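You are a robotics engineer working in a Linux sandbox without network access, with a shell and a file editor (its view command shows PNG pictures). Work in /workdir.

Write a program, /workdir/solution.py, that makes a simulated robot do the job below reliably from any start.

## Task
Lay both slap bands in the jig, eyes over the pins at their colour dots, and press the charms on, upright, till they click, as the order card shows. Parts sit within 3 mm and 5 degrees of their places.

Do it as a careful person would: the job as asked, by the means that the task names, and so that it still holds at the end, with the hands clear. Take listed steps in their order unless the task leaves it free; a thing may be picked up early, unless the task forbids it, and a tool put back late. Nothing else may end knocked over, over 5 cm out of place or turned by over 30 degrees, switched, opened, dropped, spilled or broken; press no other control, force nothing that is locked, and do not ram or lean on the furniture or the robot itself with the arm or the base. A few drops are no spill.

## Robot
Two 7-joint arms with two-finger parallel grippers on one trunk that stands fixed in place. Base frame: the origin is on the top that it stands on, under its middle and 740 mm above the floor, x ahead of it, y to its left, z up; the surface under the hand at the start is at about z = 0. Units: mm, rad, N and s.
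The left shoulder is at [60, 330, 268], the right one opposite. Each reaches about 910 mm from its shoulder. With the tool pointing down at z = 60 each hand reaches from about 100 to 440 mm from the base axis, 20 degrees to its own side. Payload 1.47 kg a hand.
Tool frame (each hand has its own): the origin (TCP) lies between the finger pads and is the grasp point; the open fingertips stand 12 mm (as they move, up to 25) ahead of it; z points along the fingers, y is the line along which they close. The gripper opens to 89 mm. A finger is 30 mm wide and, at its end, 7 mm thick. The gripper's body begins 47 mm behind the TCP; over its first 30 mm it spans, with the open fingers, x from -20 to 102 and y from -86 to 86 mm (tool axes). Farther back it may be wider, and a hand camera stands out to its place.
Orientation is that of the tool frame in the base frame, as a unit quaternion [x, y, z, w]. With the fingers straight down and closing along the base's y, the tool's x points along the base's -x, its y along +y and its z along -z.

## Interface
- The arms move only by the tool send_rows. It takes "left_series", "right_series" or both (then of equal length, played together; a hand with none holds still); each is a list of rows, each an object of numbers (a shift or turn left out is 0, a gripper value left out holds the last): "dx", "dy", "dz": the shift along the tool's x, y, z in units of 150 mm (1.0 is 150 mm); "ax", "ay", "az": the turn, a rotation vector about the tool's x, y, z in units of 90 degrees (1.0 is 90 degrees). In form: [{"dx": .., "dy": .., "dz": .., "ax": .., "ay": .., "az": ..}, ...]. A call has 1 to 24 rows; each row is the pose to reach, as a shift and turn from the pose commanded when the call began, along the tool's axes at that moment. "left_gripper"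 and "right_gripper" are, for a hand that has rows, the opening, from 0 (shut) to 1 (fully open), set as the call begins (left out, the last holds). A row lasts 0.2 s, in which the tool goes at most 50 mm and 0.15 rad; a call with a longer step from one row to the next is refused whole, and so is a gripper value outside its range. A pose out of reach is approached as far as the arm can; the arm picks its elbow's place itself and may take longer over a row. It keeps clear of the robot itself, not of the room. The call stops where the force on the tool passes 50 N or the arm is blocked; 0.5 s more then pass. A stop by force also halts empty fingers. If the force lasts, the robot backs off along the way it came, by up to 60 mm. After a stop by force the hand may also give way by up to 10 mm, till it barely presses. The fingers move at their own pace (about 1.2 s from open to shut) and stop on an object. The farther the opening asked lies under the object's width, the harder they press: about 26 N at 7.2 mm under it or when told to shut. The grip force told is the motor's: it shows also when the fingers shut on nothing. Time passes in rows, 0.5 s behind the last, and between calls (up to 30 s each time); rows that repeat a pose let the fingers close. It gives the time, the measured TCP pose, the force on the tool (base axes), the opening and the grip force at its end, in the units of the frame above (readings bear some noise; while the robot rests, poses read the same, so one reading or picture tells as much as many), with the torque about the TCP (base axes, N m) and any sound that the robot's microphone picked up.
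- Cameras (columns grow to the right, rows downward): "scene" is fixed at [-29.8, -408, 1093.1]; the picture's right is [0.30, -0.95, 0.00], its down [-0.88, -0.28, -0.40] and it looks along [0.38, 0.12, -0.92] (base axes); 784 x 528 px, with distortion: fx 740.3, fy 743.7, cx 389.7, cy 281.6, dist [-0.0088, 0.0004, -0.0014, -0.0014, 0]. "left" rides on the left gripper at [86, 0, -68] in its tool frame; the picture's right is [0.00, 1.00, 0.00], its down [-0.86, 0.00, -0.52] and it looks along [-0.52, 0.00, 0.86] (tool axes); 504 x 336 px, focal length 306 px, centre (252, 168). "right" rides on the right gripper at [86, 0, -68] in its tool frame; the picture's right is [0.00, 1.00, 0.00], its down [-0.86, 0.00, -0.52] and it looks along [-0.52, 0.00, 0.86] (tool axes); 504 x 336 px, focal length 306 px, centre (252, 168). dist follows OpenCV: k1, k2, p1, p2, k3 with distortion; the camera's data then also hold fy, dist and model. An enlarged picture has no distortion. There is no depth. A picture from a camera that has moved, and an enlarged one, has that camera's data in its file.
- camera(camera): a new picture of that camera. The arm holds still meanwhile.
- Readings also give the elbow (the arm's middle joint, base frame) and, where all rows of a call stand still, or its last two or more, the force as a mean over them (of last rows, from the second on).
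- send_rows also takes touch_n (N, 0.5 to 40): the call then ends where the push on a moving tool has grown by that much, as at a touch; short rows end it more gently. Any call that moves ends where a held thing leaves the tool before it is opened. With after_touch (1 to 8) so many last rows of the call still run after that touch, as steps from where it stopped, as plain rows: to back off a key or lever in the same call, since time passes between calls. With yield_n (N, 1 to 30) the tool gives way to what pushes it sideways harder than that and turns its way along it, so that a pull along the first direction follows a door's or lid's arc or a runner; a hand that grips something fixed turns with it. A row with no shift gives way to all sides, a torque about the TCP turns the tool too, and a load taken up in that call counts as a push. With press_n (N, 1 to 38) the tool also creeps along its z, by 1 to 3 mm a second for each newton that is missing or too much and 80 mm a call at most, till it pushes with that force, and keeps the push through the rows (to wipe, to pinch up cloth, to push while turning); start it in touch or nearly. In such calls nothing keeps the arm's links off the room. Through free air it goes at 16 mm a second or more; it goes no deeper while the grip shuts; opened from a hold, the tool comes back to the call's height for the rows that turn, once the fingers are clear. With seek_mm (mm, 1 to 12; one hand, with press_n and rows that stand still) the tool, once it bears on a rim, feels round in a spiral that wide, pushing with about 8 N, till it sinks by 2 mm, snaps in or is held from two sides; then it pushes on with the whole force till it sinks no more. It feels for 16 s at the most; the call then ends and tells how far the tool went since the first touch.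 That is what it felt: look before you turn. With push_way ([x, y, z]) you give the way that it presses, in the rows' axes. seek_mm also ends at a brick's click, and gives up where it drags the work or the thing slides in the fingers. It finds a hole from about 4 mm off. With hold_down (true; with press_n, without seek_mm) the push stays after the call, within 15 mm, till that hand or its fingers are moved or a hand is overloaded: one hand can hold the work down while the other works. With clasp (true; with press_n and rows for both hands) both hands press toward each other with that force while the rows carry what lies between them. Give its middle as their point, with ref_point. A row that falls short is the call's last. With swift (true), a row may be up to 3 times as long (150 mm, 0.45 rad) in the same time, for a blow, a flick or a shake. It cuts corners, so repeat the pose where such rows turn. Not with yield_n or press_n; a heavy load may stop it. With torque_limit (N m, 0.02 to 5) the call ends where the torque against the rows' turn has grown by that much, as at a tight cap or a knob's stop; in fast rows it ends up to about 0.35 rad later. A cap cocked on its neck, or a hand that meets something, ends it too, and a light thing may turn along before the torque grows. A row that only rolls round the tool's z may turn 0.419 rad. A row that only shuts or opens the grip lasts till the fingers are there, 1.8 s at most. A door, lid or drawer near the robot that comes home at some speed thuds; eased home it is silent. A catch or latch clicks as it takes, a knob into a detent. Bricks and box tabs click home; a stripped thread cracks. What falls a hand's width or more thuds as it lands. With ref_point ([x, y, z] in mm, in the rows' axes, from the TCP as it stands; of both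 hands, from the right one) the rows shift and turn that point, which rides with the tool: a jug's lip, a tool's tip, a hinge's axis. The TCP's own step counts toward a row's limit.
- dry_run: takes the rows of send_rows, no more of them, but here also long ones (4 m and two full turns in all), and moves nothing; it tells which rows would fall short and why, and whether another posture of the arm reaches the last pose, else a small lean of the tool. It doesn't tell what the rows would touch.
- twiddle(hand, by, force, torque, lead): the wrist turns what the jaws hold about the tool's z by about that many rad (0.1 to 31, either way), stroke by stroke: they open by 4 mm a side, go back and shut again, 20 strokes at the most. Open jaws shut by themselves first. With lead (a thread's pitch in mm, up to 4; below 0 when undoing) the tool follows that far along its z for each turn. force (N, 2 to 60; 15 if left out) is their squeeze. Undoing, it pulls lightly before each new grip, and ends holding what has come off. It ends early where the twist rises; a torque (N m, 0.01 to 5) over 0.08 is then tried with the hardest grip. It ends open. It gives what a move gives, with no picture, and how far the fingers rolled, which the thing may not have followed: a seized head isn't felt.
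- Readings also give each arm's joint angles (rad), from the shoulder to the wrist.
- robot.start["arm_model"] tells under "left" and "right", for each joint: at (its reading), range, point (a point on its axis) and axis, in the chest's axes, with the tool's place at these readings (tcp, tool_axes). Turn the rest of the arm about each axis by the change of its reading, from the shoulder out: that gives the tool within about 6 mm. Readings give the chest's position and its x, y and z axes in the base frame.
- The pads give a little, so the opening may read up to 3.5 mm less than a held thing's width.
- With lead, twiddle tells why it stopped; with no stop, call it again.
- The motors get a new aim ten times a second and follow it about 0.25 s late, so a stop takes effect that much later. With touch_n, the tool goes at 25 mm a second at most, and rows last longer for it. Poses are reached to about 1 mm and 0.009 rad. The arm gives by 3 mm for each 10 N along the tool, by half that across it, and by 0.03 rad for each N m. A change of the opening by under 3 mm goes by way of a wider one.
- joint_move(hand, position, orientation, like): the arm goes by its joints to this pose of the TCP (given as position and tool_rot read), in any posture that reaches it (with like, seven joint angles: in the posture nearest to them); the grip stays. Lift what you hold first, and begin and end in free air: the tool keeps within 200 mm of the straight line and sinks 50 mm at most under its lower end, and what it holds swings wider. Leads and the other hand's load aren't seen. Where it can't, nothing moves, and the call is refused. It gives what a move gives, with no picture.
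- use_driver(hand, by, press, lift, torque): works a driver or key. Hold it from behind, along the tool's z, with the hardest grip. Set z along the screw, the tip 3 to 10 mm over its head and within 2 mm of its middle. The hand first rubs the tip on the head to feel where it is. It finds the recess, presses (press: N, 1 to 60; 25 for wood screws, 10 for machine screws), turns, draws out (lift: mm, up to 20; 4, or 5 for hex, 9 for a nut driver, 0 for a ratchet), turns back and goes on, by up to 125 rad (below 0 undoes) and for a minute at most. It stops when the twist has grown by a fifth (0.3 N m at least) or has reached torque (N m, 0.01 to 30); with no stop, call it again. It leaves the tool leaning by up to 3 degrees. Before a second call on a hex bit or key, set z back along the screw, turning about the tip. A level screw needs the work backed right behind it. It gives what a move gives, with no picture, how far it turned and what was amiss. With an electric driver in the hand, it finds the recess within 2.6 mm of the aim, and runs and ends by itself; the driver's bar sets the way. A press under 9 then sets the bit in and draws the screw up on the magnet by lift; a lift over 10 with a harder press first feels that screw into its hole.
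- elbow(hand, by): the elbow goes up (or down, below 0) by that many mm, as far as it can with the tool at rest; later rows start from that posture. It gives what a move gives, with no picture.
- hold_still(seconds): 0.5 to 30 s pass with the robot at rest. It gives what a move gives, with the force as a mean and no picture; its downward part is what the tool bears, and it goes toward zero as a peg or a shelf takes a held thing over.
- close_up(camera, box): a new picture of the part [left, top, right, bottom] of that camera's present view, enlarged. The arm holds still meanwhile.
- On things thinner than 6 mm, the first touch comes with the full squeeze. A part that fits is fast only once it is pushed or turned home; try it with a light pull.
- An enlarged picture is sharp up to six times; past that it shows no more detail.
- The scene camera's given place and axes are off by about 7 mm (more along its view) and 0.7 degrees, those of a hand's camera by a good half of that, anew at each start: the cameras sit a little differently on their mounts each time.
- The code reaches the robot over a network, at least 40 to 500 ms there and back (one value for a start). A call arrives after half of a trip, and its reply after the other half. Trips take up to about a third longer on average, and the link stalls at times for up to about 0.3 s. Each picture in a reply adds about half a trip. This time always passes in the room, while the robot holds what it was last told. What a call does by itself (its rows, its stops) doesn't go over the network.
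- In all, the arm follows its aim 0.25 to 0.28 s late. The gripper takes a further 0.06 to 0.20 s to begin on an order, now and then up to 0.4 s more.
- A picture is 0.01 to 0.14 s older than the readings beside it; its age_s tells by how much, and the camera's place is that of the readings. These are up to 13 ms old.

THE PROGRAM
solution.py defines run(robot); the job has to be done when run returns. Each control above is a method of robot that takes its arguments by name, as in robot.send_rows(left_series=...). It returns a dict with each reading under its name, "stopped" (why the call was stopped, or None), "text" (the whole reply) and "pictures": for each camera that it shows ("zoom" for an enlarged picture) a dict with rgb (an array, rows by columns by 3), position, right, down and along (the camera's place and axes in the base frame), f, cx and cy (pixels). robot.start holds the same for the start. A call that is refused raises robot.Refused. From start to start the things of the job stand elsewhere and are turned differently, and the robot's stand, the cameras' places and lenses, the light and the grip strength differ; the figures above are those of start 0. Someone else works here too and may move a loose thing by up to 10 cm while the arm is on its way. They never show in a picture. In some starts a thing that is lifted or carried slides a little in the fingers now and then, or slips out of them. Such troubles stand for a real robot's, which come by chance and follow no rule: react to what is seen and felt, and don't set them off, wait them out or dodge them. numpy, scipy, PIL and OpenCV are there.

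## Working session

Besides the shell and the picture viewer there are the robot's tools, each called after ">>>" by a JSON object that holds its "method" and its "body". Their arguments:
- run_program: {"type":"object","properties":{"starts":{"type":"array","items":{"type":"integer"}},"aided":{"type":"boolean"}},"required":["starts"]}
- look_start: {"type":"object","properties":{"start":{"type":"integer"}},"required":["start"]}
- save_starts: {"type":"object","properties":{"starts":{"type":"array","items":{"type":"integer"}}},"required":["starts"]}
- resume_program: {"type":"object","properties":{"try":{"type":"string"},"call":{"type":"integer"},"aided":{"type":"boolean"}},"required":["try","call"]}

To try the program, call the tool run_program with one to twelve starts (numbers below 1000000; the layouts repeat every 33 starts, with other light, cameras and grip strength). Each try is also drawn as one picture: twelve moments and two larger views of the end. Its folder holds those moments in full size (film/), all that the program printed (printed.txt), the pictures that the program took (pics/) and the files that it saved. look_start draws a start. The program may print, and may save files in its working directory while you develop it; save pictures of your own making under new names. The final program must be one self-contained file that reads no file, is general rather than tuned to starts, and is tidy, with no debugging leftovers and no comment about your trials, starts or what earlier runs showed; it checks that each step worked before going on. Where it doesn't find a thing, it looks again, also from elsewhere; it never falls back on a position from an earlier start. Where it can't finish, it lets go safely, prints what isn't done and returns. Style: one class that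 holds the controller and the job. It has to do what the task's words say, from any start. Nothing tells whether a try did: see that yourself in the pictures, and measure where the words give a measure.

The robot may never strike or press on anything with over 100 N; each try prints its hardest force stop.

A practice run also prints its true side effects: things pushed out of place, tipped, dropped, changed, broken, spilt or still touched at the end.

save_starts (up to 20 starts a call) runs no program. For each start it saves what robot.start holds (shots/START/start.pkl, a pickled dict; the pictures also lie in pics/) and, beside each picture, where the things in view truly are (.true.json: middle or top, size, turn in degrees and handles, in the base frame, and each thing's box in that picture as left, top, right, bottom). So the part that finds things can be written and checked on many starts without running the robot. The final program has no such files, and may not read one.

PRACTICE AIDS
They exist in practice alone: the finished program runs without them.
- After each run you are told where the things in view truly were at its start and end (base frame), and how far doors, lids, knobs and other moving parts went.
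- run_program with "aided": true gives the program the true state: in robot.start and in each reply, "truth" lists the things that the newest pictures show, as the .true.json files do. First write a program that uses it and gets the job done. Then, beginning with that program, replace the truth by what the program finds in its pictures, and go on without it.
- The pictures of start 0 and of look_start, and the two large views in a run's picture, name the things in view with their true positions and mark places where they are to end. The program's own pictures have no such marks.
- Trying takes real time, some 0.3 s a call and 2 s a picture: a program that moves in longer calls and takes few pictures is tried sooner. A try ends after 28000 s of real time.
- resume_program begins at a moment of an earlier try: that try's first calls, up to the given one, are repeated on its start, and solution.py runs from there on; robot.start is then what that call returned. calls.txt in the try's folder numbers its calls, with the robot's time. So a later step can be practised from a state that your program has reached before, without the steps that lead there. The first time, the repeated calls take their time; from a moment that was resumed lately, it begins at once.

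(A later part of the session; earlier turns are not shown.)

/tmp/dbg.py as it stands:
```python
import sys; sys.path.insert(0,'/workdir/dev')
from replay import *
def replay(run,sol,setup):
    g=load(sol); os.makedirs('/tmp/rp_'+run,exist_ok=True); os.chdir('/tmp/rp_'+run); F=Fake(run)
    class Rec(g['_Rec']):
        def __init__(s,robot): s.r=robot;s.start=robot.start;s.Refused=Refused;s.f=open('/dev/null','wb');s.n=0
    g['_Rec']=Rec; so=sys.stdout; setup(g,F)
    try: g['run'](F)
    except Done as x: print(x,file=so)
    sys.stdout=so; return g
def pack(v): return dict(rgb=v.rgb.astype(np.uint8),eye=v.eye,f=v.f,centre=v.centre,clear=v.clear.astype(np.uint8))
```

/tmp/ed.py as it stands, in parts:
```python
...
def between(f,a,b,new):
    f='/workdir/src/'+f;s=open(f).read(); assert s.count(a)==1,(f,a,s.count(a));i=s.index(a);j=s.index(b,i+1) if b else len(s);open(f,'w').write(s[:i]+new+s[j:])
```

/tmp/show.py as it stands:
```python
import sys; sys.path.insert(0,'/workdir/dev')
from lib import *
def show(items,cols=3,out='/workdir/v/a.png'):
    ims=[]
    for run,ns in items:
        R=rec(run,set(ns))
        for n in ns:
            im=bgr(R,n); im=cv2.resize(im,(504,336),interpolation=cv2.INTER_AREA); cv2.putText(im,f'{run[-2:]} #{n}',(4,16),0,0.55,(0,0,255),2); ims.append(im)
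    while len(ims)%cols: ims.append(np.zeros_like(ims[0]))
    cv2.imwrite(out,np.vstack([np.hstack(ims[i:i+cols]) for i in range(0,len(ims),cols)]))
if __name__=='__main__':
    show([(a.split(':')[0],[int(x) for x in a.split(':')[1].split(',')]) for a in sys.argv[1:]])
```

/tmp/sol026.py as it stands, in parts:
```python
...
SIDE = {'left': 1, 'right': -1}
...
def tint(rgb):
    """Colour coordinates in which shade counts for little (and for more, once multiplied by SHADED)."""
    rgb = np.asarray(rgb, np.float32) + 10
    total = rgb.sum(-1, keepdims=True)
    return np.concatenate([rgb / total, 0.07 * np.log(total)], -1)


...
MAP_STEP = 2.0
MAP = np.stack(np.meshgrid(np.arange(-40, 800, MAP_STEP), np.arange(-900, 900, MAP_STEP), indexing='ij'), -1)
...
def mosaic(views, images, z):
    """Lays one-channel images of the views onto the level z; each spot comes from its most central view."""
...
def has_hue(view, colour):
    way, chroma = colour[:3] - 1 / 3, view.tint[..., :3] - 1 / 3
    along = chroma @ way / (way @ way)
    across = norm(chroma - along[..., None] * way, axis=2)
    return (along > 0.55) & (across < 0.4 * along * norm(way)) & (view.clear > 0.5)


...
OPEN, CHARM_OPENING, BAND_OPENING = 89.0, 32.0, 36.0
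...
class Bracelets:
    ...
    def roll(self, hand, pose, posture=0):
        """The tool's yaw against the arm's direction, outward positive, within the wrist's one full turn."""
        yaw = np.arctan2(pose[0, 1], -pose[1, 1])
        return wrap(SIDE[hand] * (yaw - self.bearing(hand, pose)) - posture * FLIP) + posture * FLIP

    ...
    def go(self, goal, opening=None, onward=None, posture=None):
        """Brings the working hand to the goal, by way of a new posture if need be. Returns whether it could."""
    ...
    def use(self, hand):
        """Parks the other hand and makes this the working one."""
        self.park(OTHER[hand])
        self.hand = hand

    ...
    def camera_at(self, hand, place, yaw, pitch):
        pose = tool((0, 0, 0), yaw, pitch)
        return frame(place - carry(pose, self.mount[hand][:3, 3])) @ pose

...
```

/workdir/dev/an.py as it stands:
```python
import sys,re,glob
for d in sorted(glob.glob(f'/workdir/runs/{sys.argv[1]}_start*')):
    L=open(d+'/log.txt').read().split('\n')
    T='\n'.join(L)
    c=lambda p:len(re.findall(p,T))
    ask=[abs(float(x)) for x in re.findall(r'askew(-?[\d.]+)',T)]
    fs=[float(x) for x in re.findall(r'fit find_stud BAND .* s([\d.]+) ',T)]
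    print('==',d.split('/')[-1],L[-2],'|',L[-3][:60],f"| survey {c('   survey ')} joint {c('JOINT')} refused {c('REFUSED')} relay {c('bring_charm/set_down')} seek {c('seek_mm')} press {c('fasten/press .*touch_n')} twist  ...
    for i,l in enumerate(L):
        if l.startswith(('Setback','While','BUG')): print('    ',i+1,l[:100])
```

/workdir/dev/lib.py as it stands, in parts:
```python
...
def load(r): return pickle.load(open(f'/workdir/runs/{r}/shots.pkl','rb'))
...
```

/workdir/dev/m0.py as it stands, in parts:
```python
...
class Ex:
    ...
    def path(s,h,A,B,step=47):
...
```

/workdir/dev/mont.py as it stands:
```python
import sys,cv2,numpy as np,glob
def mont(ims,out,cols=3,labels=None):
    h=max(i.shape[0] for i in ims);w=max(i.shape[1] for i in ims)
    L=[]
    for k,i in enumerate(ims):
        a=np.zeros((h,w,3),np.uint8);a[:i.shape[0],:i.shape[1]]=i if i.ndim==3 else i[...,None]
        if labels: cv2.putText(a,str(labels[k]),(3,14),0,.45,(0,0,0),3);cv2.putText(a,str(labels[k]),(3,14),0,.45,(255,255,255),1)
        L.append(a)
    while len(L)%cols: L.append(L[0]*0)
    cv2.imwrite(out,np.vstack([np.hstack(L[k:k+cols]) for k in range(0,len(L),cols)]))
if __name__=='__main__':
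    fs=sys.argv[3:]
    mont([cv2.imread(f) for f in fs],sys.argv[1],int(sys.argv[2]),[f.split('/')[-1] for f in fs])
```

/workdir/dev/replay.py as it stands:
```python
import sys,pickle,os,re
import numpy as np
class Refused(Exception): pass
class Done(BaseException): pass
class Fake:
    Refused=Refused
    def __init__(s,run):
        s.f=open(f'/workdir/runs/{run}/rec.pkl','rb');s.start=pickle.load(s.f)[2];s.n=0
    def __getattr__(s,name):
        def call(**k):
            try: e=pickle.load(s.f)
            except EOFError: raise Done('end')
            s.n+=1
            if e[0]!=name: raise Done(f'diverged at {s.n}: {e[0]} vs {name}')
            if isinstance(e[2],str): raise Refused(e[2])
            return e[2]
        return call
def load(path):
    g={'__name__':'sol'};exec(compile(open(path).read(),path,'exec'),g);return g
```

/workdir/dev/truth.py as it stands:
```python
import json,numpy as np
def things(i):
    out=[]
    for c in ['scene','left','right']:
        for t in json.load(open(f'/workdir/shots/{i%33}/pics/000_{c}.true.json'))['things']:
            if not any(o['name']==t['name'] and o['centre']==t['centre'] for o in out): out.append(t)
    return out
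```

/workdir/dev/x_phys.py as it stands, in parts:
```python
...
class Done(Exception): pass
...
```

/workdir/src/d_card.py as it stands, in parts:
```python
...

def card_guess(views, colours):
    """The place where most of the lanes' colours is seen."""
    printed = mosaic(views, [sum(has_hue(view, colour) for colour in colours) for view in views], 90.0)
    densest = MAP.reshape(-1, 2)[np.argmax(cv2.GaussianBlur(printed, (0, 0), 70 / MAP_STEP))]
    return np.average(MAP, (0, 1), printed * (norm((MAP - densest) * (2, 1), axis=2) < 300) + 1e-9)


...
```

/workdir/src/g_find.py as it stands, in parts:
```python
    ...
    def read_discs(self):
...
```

```bash
cd /workdir; python3 dev/an.py 026 | cut -c1-200 | grep -v "card could not"; sed -n 1,70p runs/026_start105/log.txt | cut -c1-200
```

```text
== 026_start100 real 998 sim 682.4 | Both bands are laid and all charms are on. | survey 2 joint 5 refused 0 relay 1 seek 4 press 1 twist 1 bandtry 2 chkF 0 pop 0 minstud 0.62
     413 Setback: the thing slipped out of the fingers
== 026_start102 real 1229 sim 870.7 | Both bands are laid and all charms are on. | survey 2 joint 6 refused 0 relay 0 seek 6 press 2 twist 2 bandtry 3 chkF 0 pop 0 minstud 0.69
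     776 Setback: the thing slipped out of the fingers
== 026_start103 real 1425 sim 1038.1 | Both bands are laid and all charms are on. | survey 3 joint 5 refused 0 relay 3 seek 8 press 2 twist 1 bandtry 6 chkF 1 pop 0 minstud 0.77
     418 Setback: the thing slipped out of the fingers
     600 Setback: the thing is not in the fingers
     889 Setback: what seemed a fallen charm is none
== 026_start104 real 1434 sim 1148.1 | Both bands are laid and all charms are on. | survey 2 joint 2 refused 0 relay 0 seek 11 press 1 twist 0 bandtry 12 chkF 6 pop 0 minstud 0.66
== 026_start105 real 1374 sim 1456.6 | Not done: reading the order card, band 1, band 2 | survey 1 joint 38 refused 0 relay 0 seek 0 press 0 twist 0 bandtry 0 chkF 0 pop 0 minstud 0
== 026_start106 real 1071 sim 790.4 | Both bands are laid and all charms are on. | survey 2 joint 6 refused 0 relay 2 seek 3 press 1 twist 1 bandtry 4 chkF 0 pop 0 minstud 0.67
== 026_start112 real 1265 sim 933.3 | Both bands are laid and all charms are on. | survey 2 joint 14 refused 0 relay 8 seek 2 press 2 twist 1 bandtry 2 chkF 0 pop 0 minstud 0.69
     587 Setback: the thing slipped out of the fingers
     897 Setback: the thing slipped out of the fingers
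== 026_start113 real 1238 sim 944.4 | Both bands are laid and all charms are on. | survey 2 joint 14 refused 0 relay 2 seek 8 press 1 twist 0 bandtry 5 chkF 1 pop 0 minstud 0.69
     316 Setback: the thing is not in the fingers
== 026_start118 real 1074 sim 746.5 | Both bands are laid and all charms are on. | survey 2 joint 3 refused 0 relay 0 seek 3 press 3 twist 1 bandtry 4 chkF 0 pop 0 minstud 0.82
     594 Setback: the charm has turned in the fingers
== 026_start120 real 1059 sim 750.3 | Both bands are laid and all charms are on. | survey 2 joint 4 refused 0 relay 1 seek 3 press 6 twist 1 bandtry 2 chkF 0 pop 0 minstud 0.82
     403 Setback: the thing is not in the fingers
== 026_start121 real 1149 sim 859.7 | Both bands are laid and all charms are on. | survey 2 joint 7 refused 0 relay 1 seek 4 press 2 twist 2 bandtry 2 chkF 0 pop 0 minstud 0.78
== 026_start99 real 1483 sim 1151.4 | Both bands are laid and all charms are on. | survey 2 joint 15 refused 0 relay 5 seek 5 press 0 twist 0 bandtry 2 chkF 0 pop 0 minstud 0.55
     297 Setback: no way to the next pose
     348 Setback: no way to the next pose
     377 Setback: what seemed a fallen charm is none
     645 Setback: a charm is no longer where it was seen
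#1 t1.0 survey/rise L2 [204.8, 703.3, 339.9] F[0.3, 0.1, 0.1] w89.0  
#2 t2.2 survey/rise R3 [506.5, -17.5, 341.1] F[-0.1, 0.3, -0.4] w88.9  
#3 t6.8 find_jig/survey L20 [305.4, 707.4, 341.1] F[0.0, 1.6, -0.1] w89.0 R20 [384.9, -711.9, 343.1] F[-0.2, -0.4, -0.5] w88.9 {'gripper': 1.0} 
#4 t10.8 find_jig/survey L17 [384.2, 711.6, 343.8] F[-0.1, 0.4, -0.4] w89.0 R17 [384.8, -711.8, 343.0] F[-0.7, -0.9, -0.9] w88.9 {'gripper': 1.0} 
#5 pic find_jig/survey left [0, 0, 504, 336]
#6 pic find_jig/survey right [0, 0, 504, 336]
#7 t13.1 find_jig/survey L7 [385.0, 451.9, 342.0] F[0.4, -0.1, 0.3] w89.0 R7 [384.0, -451.3, 341.6] F[0.0, 0.6, 0.0] w88.9 {'gripper': 1.0} 
#8 pic find_jig/survey left [0, 0, 504, 336]
#9 pic find_jig/survey right [0, 0, 504, 336]
#10 t15.3 find_jig/survey L7 [387.7, 190.8, 344.0] F[0.8, 0.3, 0.2] w89.0 R7 [383.9, -190.4, 342.7] F[-0.4, 0.6, -0.4] w88.9 {'gripper': 1.0} 
#11 pic find_jig/survey left [0, 0, 504, 336]
#12 pic find_jig/survey right [0, 0, 504, 336]
   survey [] cpu0.1
#14 t25.1 use/park L20 [121.3, 693.7, 301.7] F[-0.2, 0.8, 0.6] w89.0  
#15 t26.1 use/park L2 [108.7, 720.0, 299.5] F[0.2, 0.1, 0.2] w89.0  
#17 t29.2 find_jig/look_down_on R11 [343.4, 243.9, 326.0] F[-0.7, -0.4, -0.2] w88.9 {'gripper': 1.0} 
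#18 pic find_jig/look_down_on right [0, 0, 504, 336]
   fit find_jig JIG 340.0 249.8 21.7 y179.92 t0.2 d[-2.9 -2.7  1.7] s0.78 [1.0, 0.8, 0.6, 0.8, 0.7, 0.8, 0.8]
#20 t33.3 _run_code/read_card R15 [113.1, -319.1, 365.9] F[0.0, 0.3, 1.1] w88.9 {'gripper': 1.0} 
#21 pic read_card/read_discs right [0, 0, 504, 336]
#23 t34.7 _run_code/read_card R3 [80.9, -271.8, 365.7] F[0.7, -0.1, 0.6] w88.9 {'gripper': 1.0} 
#24 pic read_card/read_discs right [0, 0, 504, 336]
#26 t39.6 _run_code/read_card R20 [105.5, -319.9, 365.5] F[0.0, -0.1, -0.8] w88.9 {'gripper': 1.0} 
#27 t44.2 _run_code/read_card R20 [84.2, -369.1, 364.8] F[-0.3, 0.2, 0.5] w88.9 {'gripper': 1.0} 
#28 t45.2 _run_code/read_card R2 [81.6, -371.3, 364.7] F[-0.2, -0.3, 0.4] w88.9 {'gripper': 1.0} 
#29 pic read_card/read_discs right [0, 0, 504, 336]
#31 t50.0 _run_code/read_card R20 [58.6, -349.2, 365.9] F[0.0, 0.4, -0.5] w88.9 {'gripper': 1.0} 
#32 t54.6 _run_code/read_card R20 [40.5, -324.5, 366.6] F[0.8, 1.1, 0.0] w88.9 {'gripper': 1.0} 
#33 t56.0 _run_code/read_card R4 [42.4, -320.2, 366.2] F[-0.1, 0.0, -0.1] w88.9 {'gripper': 1.0} 
#34 pic read_card/read_discs right [0, 0, 504, 336]
#36 t60.9 use/park R20 [82.7, -561.1, 326.8] F[0.0, 0.1, 0.6] w88.9  
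#37 t64.3 use/park R14 [109.0, -719.5, 300.6] F[0.0, 0.2, -0.5] w88.9  
#38 dry read_card/reachable ['left hand would fall short: row 18, 19 (row 18: the arm would meet the other arm; short by 18.0 mm and 0.07 rad; no clear posture reaches the last pose from here)']
#39 dry read_card/reachable ['left hand would fall short: row 22 (row 22: the arm would meet the other arm; short by 31.0 mm and 0.157 rad; no clear posture reaches the last pose from here)']
#40 dry read_card/reachable ['left hand would fall short: row 22 (row 22: the arm would meet the other arm; short by 20.0 mm and 0.0 rad; no clear posture reaches the last pose from here)']
#42 t67.6 read_card/take_posture L8 [296.7, 495.1, 219.8] F[0.0, 0.2, 0.3] w89.0  
#43 t69.8 JOINT _run_code/read_card/take_posture left like[-0.6, -0.3, -0.0, 2.4, 0.0, 0.9, -1.9] got[-0.6, -0.6, -0.0, 2.6, -0.0, 1.2, -1.8] 
#44 dry read_card/reachable ['left hand would fall short: row 20, 21 (row 20: the arm would meet the other arm; short by 12.0 mm and 0.035 rad; no clear posture reaches the last pose from here; it doe
#45 dry read_card/reachable ['left hand would fall short: row 22, 23 (row 22: the arm would meet the other arm; short by 10.0 mm and 0.035 rad; no clear posture reaches the last pose from here; it doe
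#46 dry read_card/reachable ['left hand would fall short: row 14 (row 14: the arm would meet the other arm; short by 12.0 mm and 0.0 rad; no clear posture reaches the last pose from here; it does with
#48 t74.3 use/park L17 [109.7, 719.3, 301.4] F[0.7, -0.3, 0.0] w89.0  
#50 t79.0 _run_code/read_card R20 [173.2, -382.1, 348.0] F[0.0, 0.7, 0.0] w88.9 {'gripper': 1.0} 
#51 t81.8 _run_code/read_card R11 [123.7, -223.8, 366.4] F[-0.2, -0.1, 0.6] w88.9 {'gripper': 1.0} 
#52 pic read_card/read_discs right [0, 0, 504, 336]
#54 t86.6 _run_code/read_card R20 [168.8, -326.9, 366.9] F[0.4, 0.6, 0.0] w88.9 {'gripper': 1.0} 
#55 t91.0 _run_code/read_card R19 [124.2, -417.8, 366.1] F[-0.6, 0.2, -0.3] w88.9 {'gripper': 1.0} 
#56 pic read_card/read_discs right [0, 0, 504, 336]
Setback: the order card could not be read
#58 t96.0 _run_code/read_card R20 [118.6, -371.0, 367.3] F[0.0, -0.8, 0.0] w88.9 {'gripper': 1.0} 
#59 t100.6 _run_code/read_card R20 [113.7, -323.8, 365.8] F[0.1, 0.2, 0.3] w88.9 {'gripper': 1.0} 
#60 t101.6 _run_code/read_card R2 [113.5, -320.9, 366.2] F[0.9, -0.1, -0.3] w88.9 {'gripper': 1.0} 
#61 pic read_card/read_discs right [0, 0, 504, 336]
#63 t103.1 _run_code/read_card R3 [81.1, -268.8, 366.3] F[-0.5, -0.4, -0.2] w88.9 {'gripper': 1.0} 
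#64 pic read_card/read_discs right [0, 0, 504, 336]
#66 t107.9 _run_code/read_card R20 [105.2, -320.4, 366.7] F[-0.6, -0.1, -0.1] w88.9 {'gripper': 1.0} 
#67 t112.5 _run_code/read_card R20 [84.1, -369.8, 366.9] F[-0.6, 0.3, -0.2] w88.9 {'gripper': 1.0} 
#68 t113.5 _run_code/read_card R2 [81.5, -371.6, 366.8] F[-0.1, -0.7, 0.2] w88.9 {'gripper': 1.0} 
#69 pic read_card/read_discs right [0, 0, 504, 336]
#71 t118.4 _run_code/read_card R20 [58.3, -349.5, 366.0] F[-0.5, 0.1, -0.5] w88.9 {'gripper': 1.0} 
#72 t123.1 _run_code/read_card R20 [41.3, -326.2, 366.1] F[-0.6, 0.5, 0.2] w88.9 {'gripper': 1.0} 
#73 t124.5 _run_code/read_card R4 [42.6, -321.1, 366.0] F[0.4, 0.2, 0.9] w88.9 {'gripper': 1.0} 
#74 pic read_card/read_discs right [0, 0, 504, 336]
#76 t129.4 use/park R20 [81.7, -561.4, 325.1] F[0.2, -0.3, 0.2] w88.9  
#77 t132.8 use/park R14 [109.0, -719.3, 299.7] F[0.6, 0.5, -0.7] w88.9  
#79 t137.4 _run_code/read_card L20 [325.0, 192.3, 329.9] F[-0.7, 0.3, 0.1] w89.0 {'gripper': 1.0} 
#80 t141.6 _run_code/read_card L17 [123.1, -223.0, 366.1] F[0.0, -0.2, 0.8] w89.0 {'gripper': 1.0} 
#81 pic read_card/read_discs left [0, 0, 504, 336]
#83 t147.3 park/take_posture L20 [348.3, 286.2, 262.2] F[-0.3, -1.1, 0.6] w89.0  
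#84 t149.3 park/take_posture L7 [298.4, 495.1, 221.8] F[0.6, -0.3, -0.9] w89.0  
#85 t152.6 JOINT use/park/take_posture left like[-0.6, -0.3, -0.0, 2.4, 0.0, 0.9, -0.4] got[-0.6, -0.6, -0.0, 2.6, -0.0, 1.2, -0.4] 
```

```bash
cd /workdir; python3 /tmp/show.py 026_start105:5,8,11,12,9,6,18,21,24; python3 - <<'EOF'
import sys; sys.path.insert(0,'/workdir/dev')
from truth import things
for t in things(6):
    if 'charm' not in t['name']: print(t)
EOF
```

```text
{'name': 'band jig', 'centre': [340.0, 250.0, 14.0], 'size': [280.0, 150.0, 28.0], 'yaw': 180.0, 'tilt': 0, 'foot_top_z': [0.0, 28.0], 'box': [368, 309, 606, 393]}
{'name': 'slap band', 'centre': [184.0, 514.0, 18.0], 'size': [230.0, 25.0, 3.0], 'yaw': -73.0, 'tilt': 0, 'foot_top_z': [16.0, 19.0], 'box': [477, 400, 534, 520]}
```

View /workdir/v/a.png

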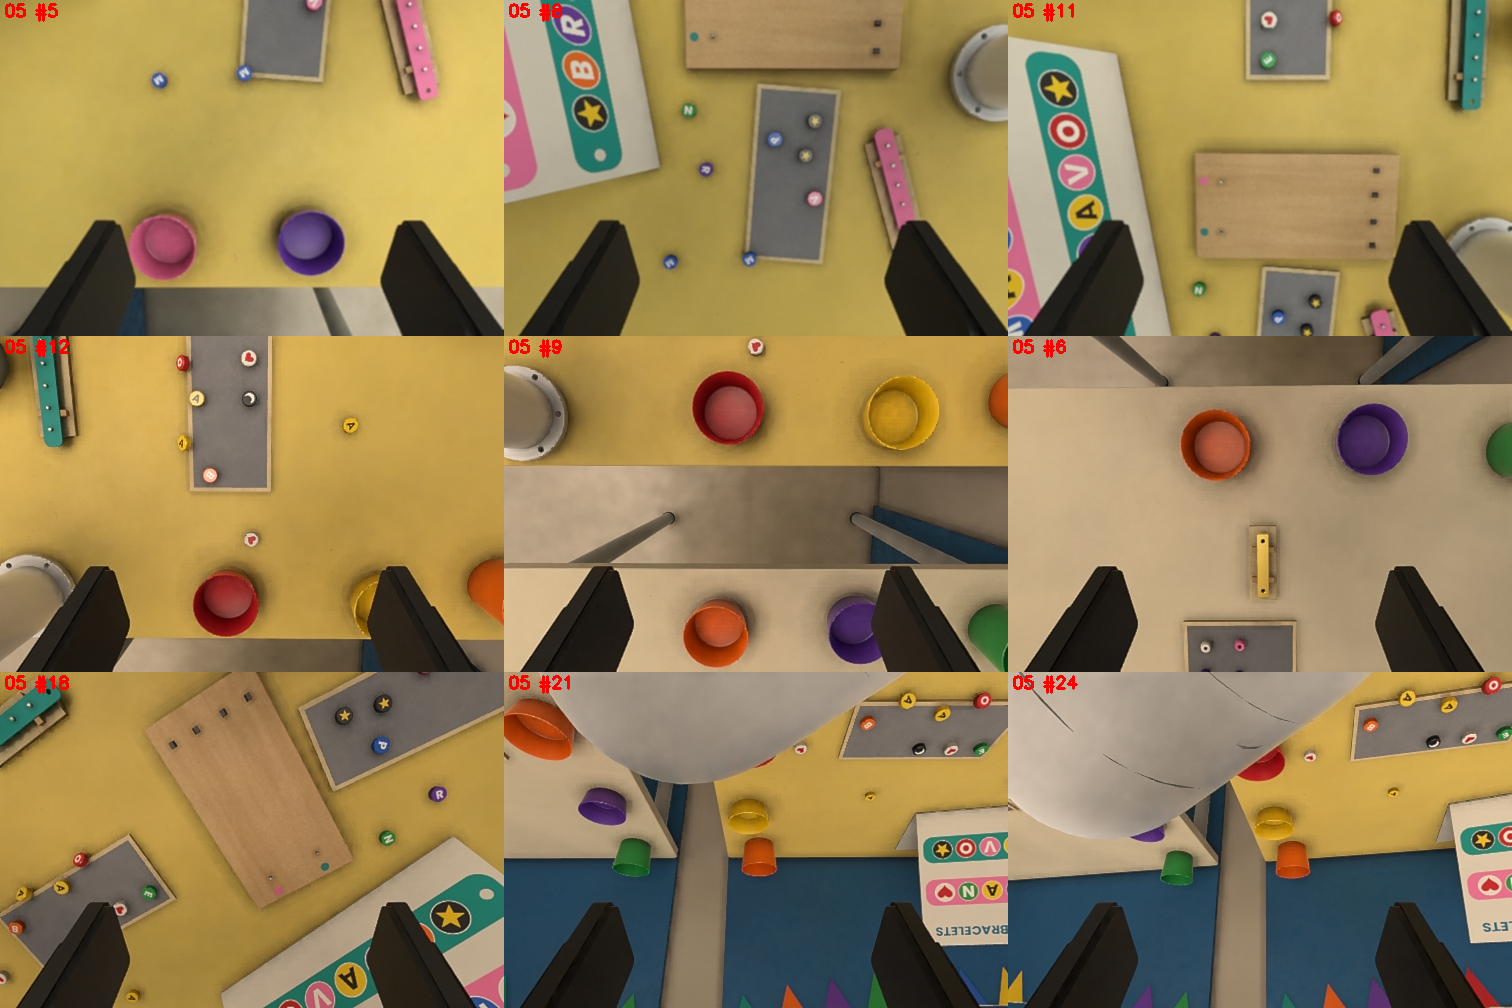

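```bash
cd /tmp; cat > c1.py <<'EOF'
from dbg import *
run=sys.argv[1]
def setup(g,F):
    def cg(views,colours):
        pickle.dump(dict(views=[{**pack(v),'hand':v.hand} for v in views],colours=colours,hand=g['_job'].hand,jig=g['_job'].jig,first=old(views,colours)),open(f'/tmp/c_{run}.pkl','wb'));raise Done('ok')
    old=g['card_guess'];g['card_guess']=cg
replay(run,'/tmp/sol'+run[:3]+'.py',setup)
EOF
ls /workdir/runs | grep -E "^02[56]" | OMP_NUM_THREADS=1 xargs -P2 -n1 python3 c1.py | sort | uniq -c
cat > c2.py <<'EOF'
import sys; sys.path.insert(0,'/workdir/dev')
from lib import *
def unpack(d,gain=1):
    v=Thing(**d);v.rgb=v.rgb.astype(np.float32)*np.float32(gain);v.clear=v.clear.astype(np.float32);v.tint=tint(cv2.GaussianBlur(v.rgb,(0,0),0.6));return v
def gains(views):
    layers={h:np.dstack([mosaic([v for v in views if v.hand==h],[v.rgb[...,k] for v in views if v.hand==h],0.0) for k in range(3)]) for h in SIDE}
    both=(layers['left'].min(2)>20)&(layers['right'].min(2)>20)
    r=np.log(layers['left'][both]/layers['right'][both])
    return np.exp(np.median(r,0)),both.sum(),np.percentile(r,75,0)-np.percentile(r,25,0)
if __name__=='__main__':
  for f in sorted(glob.glob('/tmp/c_02*.pkl')):
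    D=pickle.load(open(f,'rb'));V=[unpack(d) for d in D['views']]
    area=[[int(mosaic([v for v in V if v.hand==h],[has_hue(v,c) for v in V if v.hand==h],90.).sum()*4) for c in D['colours']] for h in SIDE]
    print(f[7:-4],D['hand'],D['first'],np.round(np.array(D['colours'])[:,:3],2).tolist(),area,*gains(V))
    if '105' in f:
        ims=[]
        for v in V:
            im=v.rgb[...,::-1].astype(np.uint8).copy();im[has_hue(v,D['colours'][0])]=(255,0,0);im[has_hue(v,D['colours'][1])]=(0,255,0);ims.append(im)
        cv2.imwrite('/workdir/v/a.png',np.vstack([np.hstack(ims[::2]),np.hstack(ims[1::2])]))
EOF
python3 c2.py
```

```text
     19 ok
025_start24 right [ 601.55 -177.11] [[0.4000000059604645, 0.25999999046325684, 0.33000001311302185], [0.2199999988079071, 0.38999998569488525, 0.38999998569488525]] [[9054, 239], [6157, 15697]] [0.79 0.82 0.83] 11356 [0.06 0.07 0.13]
025_start27 right [ 604.16 -109.94] [[0.4300000071525574, 0.25999999046325684, 0.3199999928474426], [0.2199999988079071, 0.4000000059604645, 0.3799999952316284]] [[11717, 2332], [8603, 13064]] [0.98 1.01 1.07] 11700 [0.03 0.03 0.05]
025_start30 right [599.4  -95.32] [[0.4300000071525574, 0.23999999463558197, 0.33000001311302185], [0.20000000298023224, 0.4000000059604645, 0.4000000059604645]] [[11931, 2831], [7345, 11081]] [0.98 0.98 0.96] 11301 [0.03 0.03 0.06]
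025_start31 right [599.4  261.41] [[0.41999998688697815, 0.25999999046325684, 0.3199999928474426], [0.23000000417232513, 0.38999998569488525, 0.3700000047683716]] [[19961, 11630], [5900, 3560]] [0.78 0.79 0.79] 12312 [0.02 0.02 0.04]
025_start32 right [ 606.35 -262.26] [[0.4399999976158142, 0.23999999463558197, 0.3199999928474426], [0.1899999976158142, 0.4099999964237213, 0.4000000059604645]] [[9284, 0], [8656, 13839]] [1.27 1.26 1.28] 13010 [0.04 0.04 0.06]
025_start51 right [ 605.11 -241.84] [[0.4300000071525574, 0.25999999046325684, 0.3199999928474426], [0.23000000417232513, 0.38999998569488525, 0.3799999952316284]] [[9513, 56], [14568, 15184]] [0.97 0.99 0.99] 10896 [0.06 0.05 0.09]
025_start56 right [ 606.41 -238.87] [[0.44999998807907104, 0.25, 0.30000001192092896], [0.25, 0.38999998569488525, 0.36000001430511475]] [[9164, 0], [14397, 15554]] [1.17 1.18 1.18] 11791 [0.03 0.03 0.06]
026_start100 right [ 590.62 -186.76] [[0.4399999976158142, 0.25, 0.3199999928474426], [0.20999999344348907, 0.4099999964237213, 0.38999998569488525]] [[9181, 0], [25331, 12815]] [1.18 1.17 1.15] 12192 [0.21 0.08 0.42]
026_start102 right [600.  348.2] [[0.44999998807907104, 0.23999999463558197, 0.30000001192092896], [0.20000000298023224, 0.41999998688697815, 0.38999998569488525]] [[22268, 10465], [7359, 2499]] [0.75 0.64 0.57] 11636 [0.04 0.03 0.05]
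026_start103 right [ 589.48 -131.97] [[0.4300000071525574, 0.23999999463558197, 0.33000001311302185], [0.20999999344348907, 0.38999998569488525, 0.38999998569488525]] [[10147, 2619], [11610, 11738]] [0.97 0.96 0.95] 11760 [0.08 0.07 0.11]
026_start104 right [ 609.43 -105.87] [[0.4300000071525574, 0.25, 0.3199999928474426], [0.2199999988079071, 0.38999998569488525, 0.38999998569488525]] [[7840, 4359], [9316, 10403]] [0.95 0.99 1.07] 12231 [0.09 0.08 0.1 ]
026_start105 right [ 353.79 -320.66] [[0.4699999988079071, 0.23999999463558197, 0.28999999165534973], [0.2199999988079071, 0.41999998688697815, 0.36000001430511475]] [[15037, 13101], [7569, 2313]] [0.92 0.99 1.04] 12133 [0.02 0.02 0.04]
026_start106 right [ 600.92 -239.98] [[0.4399999976158142, 0.25, 0.3100000023841858], [0.20000000298023224, 0.4099999964237213, 0.38999998569488525]] [[9885, 0], [15638, 13380]] [0.94 0.9  0.86] 11872 [0.09 0.09 0.14]
026_start112 right [585.19 159.16] [[0.46000000834465027, 0.23999999463558197, 0.30000001192092896], [0.20000000298023224, 0.41999998688697815, 0.3799999952316284]] [[18287, 12046], [7231, 2274]] [0.95 0.97 1.01] 11770 [0.25 0.18 0.3 ]
026_start113 right [ 610.4  -365.38] [[0.4399999976158142, 0.23999999463558197, 0.3100000023841858], [0.20999999344348907, 0.4000000059604645, 0.38999998569488525]] [[8417, 0], [15533, 13652]] [1.05 1.02 0.99] 11631 [0.02 0.02 0.04]
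026_start118 right [599.98 -21.83] [[0.4399999976158142, 0.25, 0.3100000023841858], [0.18000000715255737, 0.41999998688697815, 0.4000000059604645]] [[17247, 4623], [11719, 9186]] [1.13 1.1  1.1 ] 11126 [0.03 0.03 0.06]
026_start120 right [ 600.92 -199.42] [[0.4399999976158142, 0.25, 0.3100000023841858], [0.2199999988079071, 0.4000000059604645, 0.3700000047683716]] [[9465, 561], [13357, 14670]] [0.99 1.05 1.1 ] 12314 [0.06 0.07 0.1 ]
026_start121 right [ 588.69 -136.83] [[0.4099999964237213, 0.25999999046325684, 0.3199999928474426], [0.2199999988079071, 0.38999998569488525, 0.3799999952316284]] [[11457, 2081], [10502, 12496]] [0.97 0.93 0.9 ] 11754 [0.06 0.06 0.09]
026_start99 right [ 606.96 -249.7 ] [[0.41999998688697815, 0.25, 0.3199999928474426], [0.20999999344348907, 0.4000000059604645, 0.38999998569488525]] [[9550, 0], [8545, 14581]] [0.83 0.82 0.81] 11616 [0.05 0.05 0.07]
```

View /workdir/v/a.png

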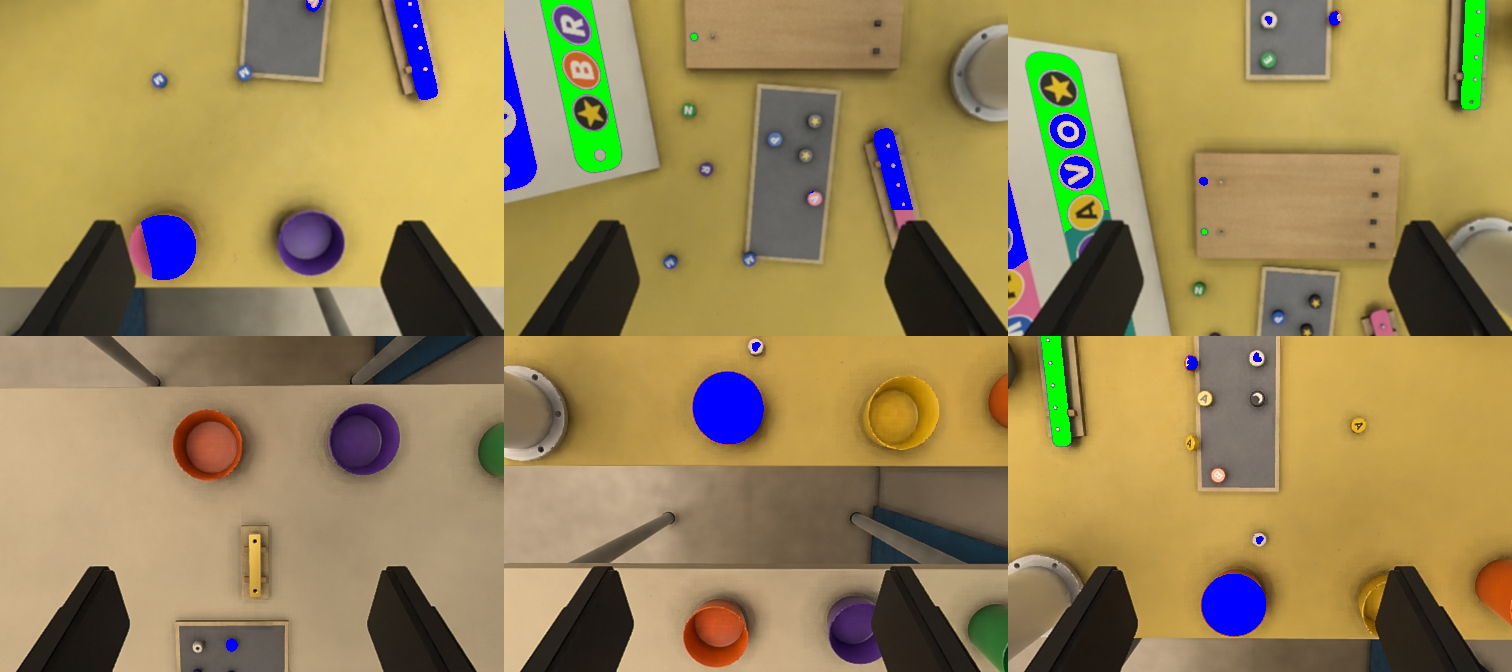

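```bash
cd /tmp; cat > e14.py <<'EOF'
from ed import *
between('d_card.py',"def card_guess(","def strip_marks",'''def card_guesses(views, colours):
    """The places where much of both lanes' colours is seen together, the likeliest first."""
    masks = [mosaic(views, [has_hue(view, colour) for view in views], 90.0) for colour in colours]
    density = np.prod([cv2.GaussianBlur(mask, (0, 0), 70 / MAP_STEP) + 0.003 for mask in masks], 0)
    places = []
    for _ in range(3):
        near = norm((MAP - MAP.reshape(-1, 2)[np.argmax(density)]) * (2, 1), axis=2) < 300
        places.append(np.average(MAP, (0, 1), (sum(masks) + 1e-9) * near))
        density[near] = 0
    return places


''')
between('g_find.py',"        middle = card_guess(","    def read_discs",'''        middles = card_guesses(self.views, [lane.colour for lane in self.lanes])
        stations = (0, 350), (70, 380), (-70, 380), (0, 420), (140, 330), (-140, 330)
        for middle, (aside, back) in [*product(middles[:1], stations), *product(middles[1:], stations[:2])]:
            place = np.r_[middle + (-back, aside), 380]
            for hand in sorted(SIDE, key=lambda h: abs(norm(place[:2] - self.base[h]) - 350)):
                goal = self.camera_at(hand, place, np.pi - np.arctan2(aside, back), -rad(31))
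                self.use(hand)
                if place[0] > 0 and abs(self.roll(hand, goal)) < rad(172) and self.go(goal, OPEN, posture=0):
                    if self.read_discs():
                        return
                    break
        self.jig_known = False
        raise RuntimeError('the order card could not be read')

''')
EOF
python3 e14.py; cat > c3.py <<'EOF'
from c2 import *
for f in sorted(glob.glob('/tmp/c_02*.pkl')):
    D=pickle.load(open(f,'rb'));V=[unpack(d) for d in D['views']]
    G=card_guesses(V,D['colours'])
    masks = [mosaic(V, [has_hue(view, colour) for view in V], 90.0) for colour in D['colours']]
    density = np.prod([cv2.GaussianBlur(mask, (0, 0), 70 / MAP_STEP) + 0.003 for mask in masks], 0)
    print(f[7:-4],D['first'].round(),[(g.round().tolist(),round(float(density[norm(MAP-g,axis=2)<100].max())*1e3,1)) for g in G])
EOF
python3 c3.py
```

```text
025_start24 [ 602. -177.] [([602.0, -177.0], 11.6), ([634.0, -241.0], 11.6), ([490.0, 420.0], 0.5)]
025_start27 [ 604. -110.] [([604.0, -110.0], 10.9), ([620.0, -184.0], 10.4), ([596.0, -179.0], 10.5)]
025_start30 [599. -95.] [([599.0, -95.0], 11.8), ([573.0, -8.0], 11.7), ([623.0, -20.0], 11.8)]
025_start31 [599. 261.] [([599.0, 261.0], 14.7), ([608.0, 347.0], 13.0), ([296.0, -202.0], 1.0)]
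025_start32 [ 606. -262.] [([606.0, -262.0], 10.9), ([627.0, -193.0], 10.6), ([494.0, 420.0], 0.5)]
025_start51 [ 605. -242.] [([605.0, -242.0], 13.5), ([615.0, -162.0], 12.8), ([595.0, -166.0], 12.9)]
025_start56 [ 606. -239.] [([606.0, -239.0], 14.0), ([615.0, -163.0], 13.2), ([597.0, -167.0], 13.3)]
026_start100 [ 591. -187.] [([587.0, -184.0], 17.0), ([586.0, -285.0], 15.1), ([516.0, -220.0], 16.4)]
026_start102 [600. 348.] [([599.0, 350.0], 14.4), ([610.0, 441.0], 13.8), ([552.0, 529.0], 11.4)]
026_start103 [ 589. -132.] [([589.0, -132.0], 13.9), ([609.0, -50.0], 13.8), ([560.0, -42.0], 13.7)]
026_start104 [ 609. -106.] [([609.0, -106.0], 10.5), ([171.0, 19.0], 0.4), ([490.0, 425.0], 0.4)]
026_start105 [ 354. -321.] [([612.0, 290.0], 9.3), ([608.0, 209.0], 8.5), ([626.0, 214.0], 8.5)]
026_start106 [ 601. -240.] [([601.0, -241.0], 12.2), ([610.0, -162.0], 11.0), ([578.0, -172.0], 11.3)]
026_start112 [585. 159.] [([585.0, 159.0], 15.7), ([611.0, 214.0], 15.5), ([511.0, 89.0], 15.7)]
026_start113 [ 610. -365.] [([610.0, -365.0], 12.0), ([626.0, -289.0], 11.7), ([599.0, -283.0], 11.6)]
026_start118 [600. -22.] [([600.0, -22.0], 14.5), ([602.0, 64.0], 13.7), ([560.0, 16.0], 14.2)]
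026_start120 [ 601. -199.] [([601.0, -199.0], 12.7), ([611.0, -126.0], 12.1), ([303.0, -595.0], 1.2)]
026_start121 [ 589. -137.] [([589.0, -137.0], 13.8), ([532.0, 33.0], 12.6), ([629.0, -208.0], 13.8)]
026_start99 [ 607. -250.] [([607.0, -250.0], 11.8), ([630.0, -184.0], 11.7), ([249.0, -527.0], 0.6)]
```

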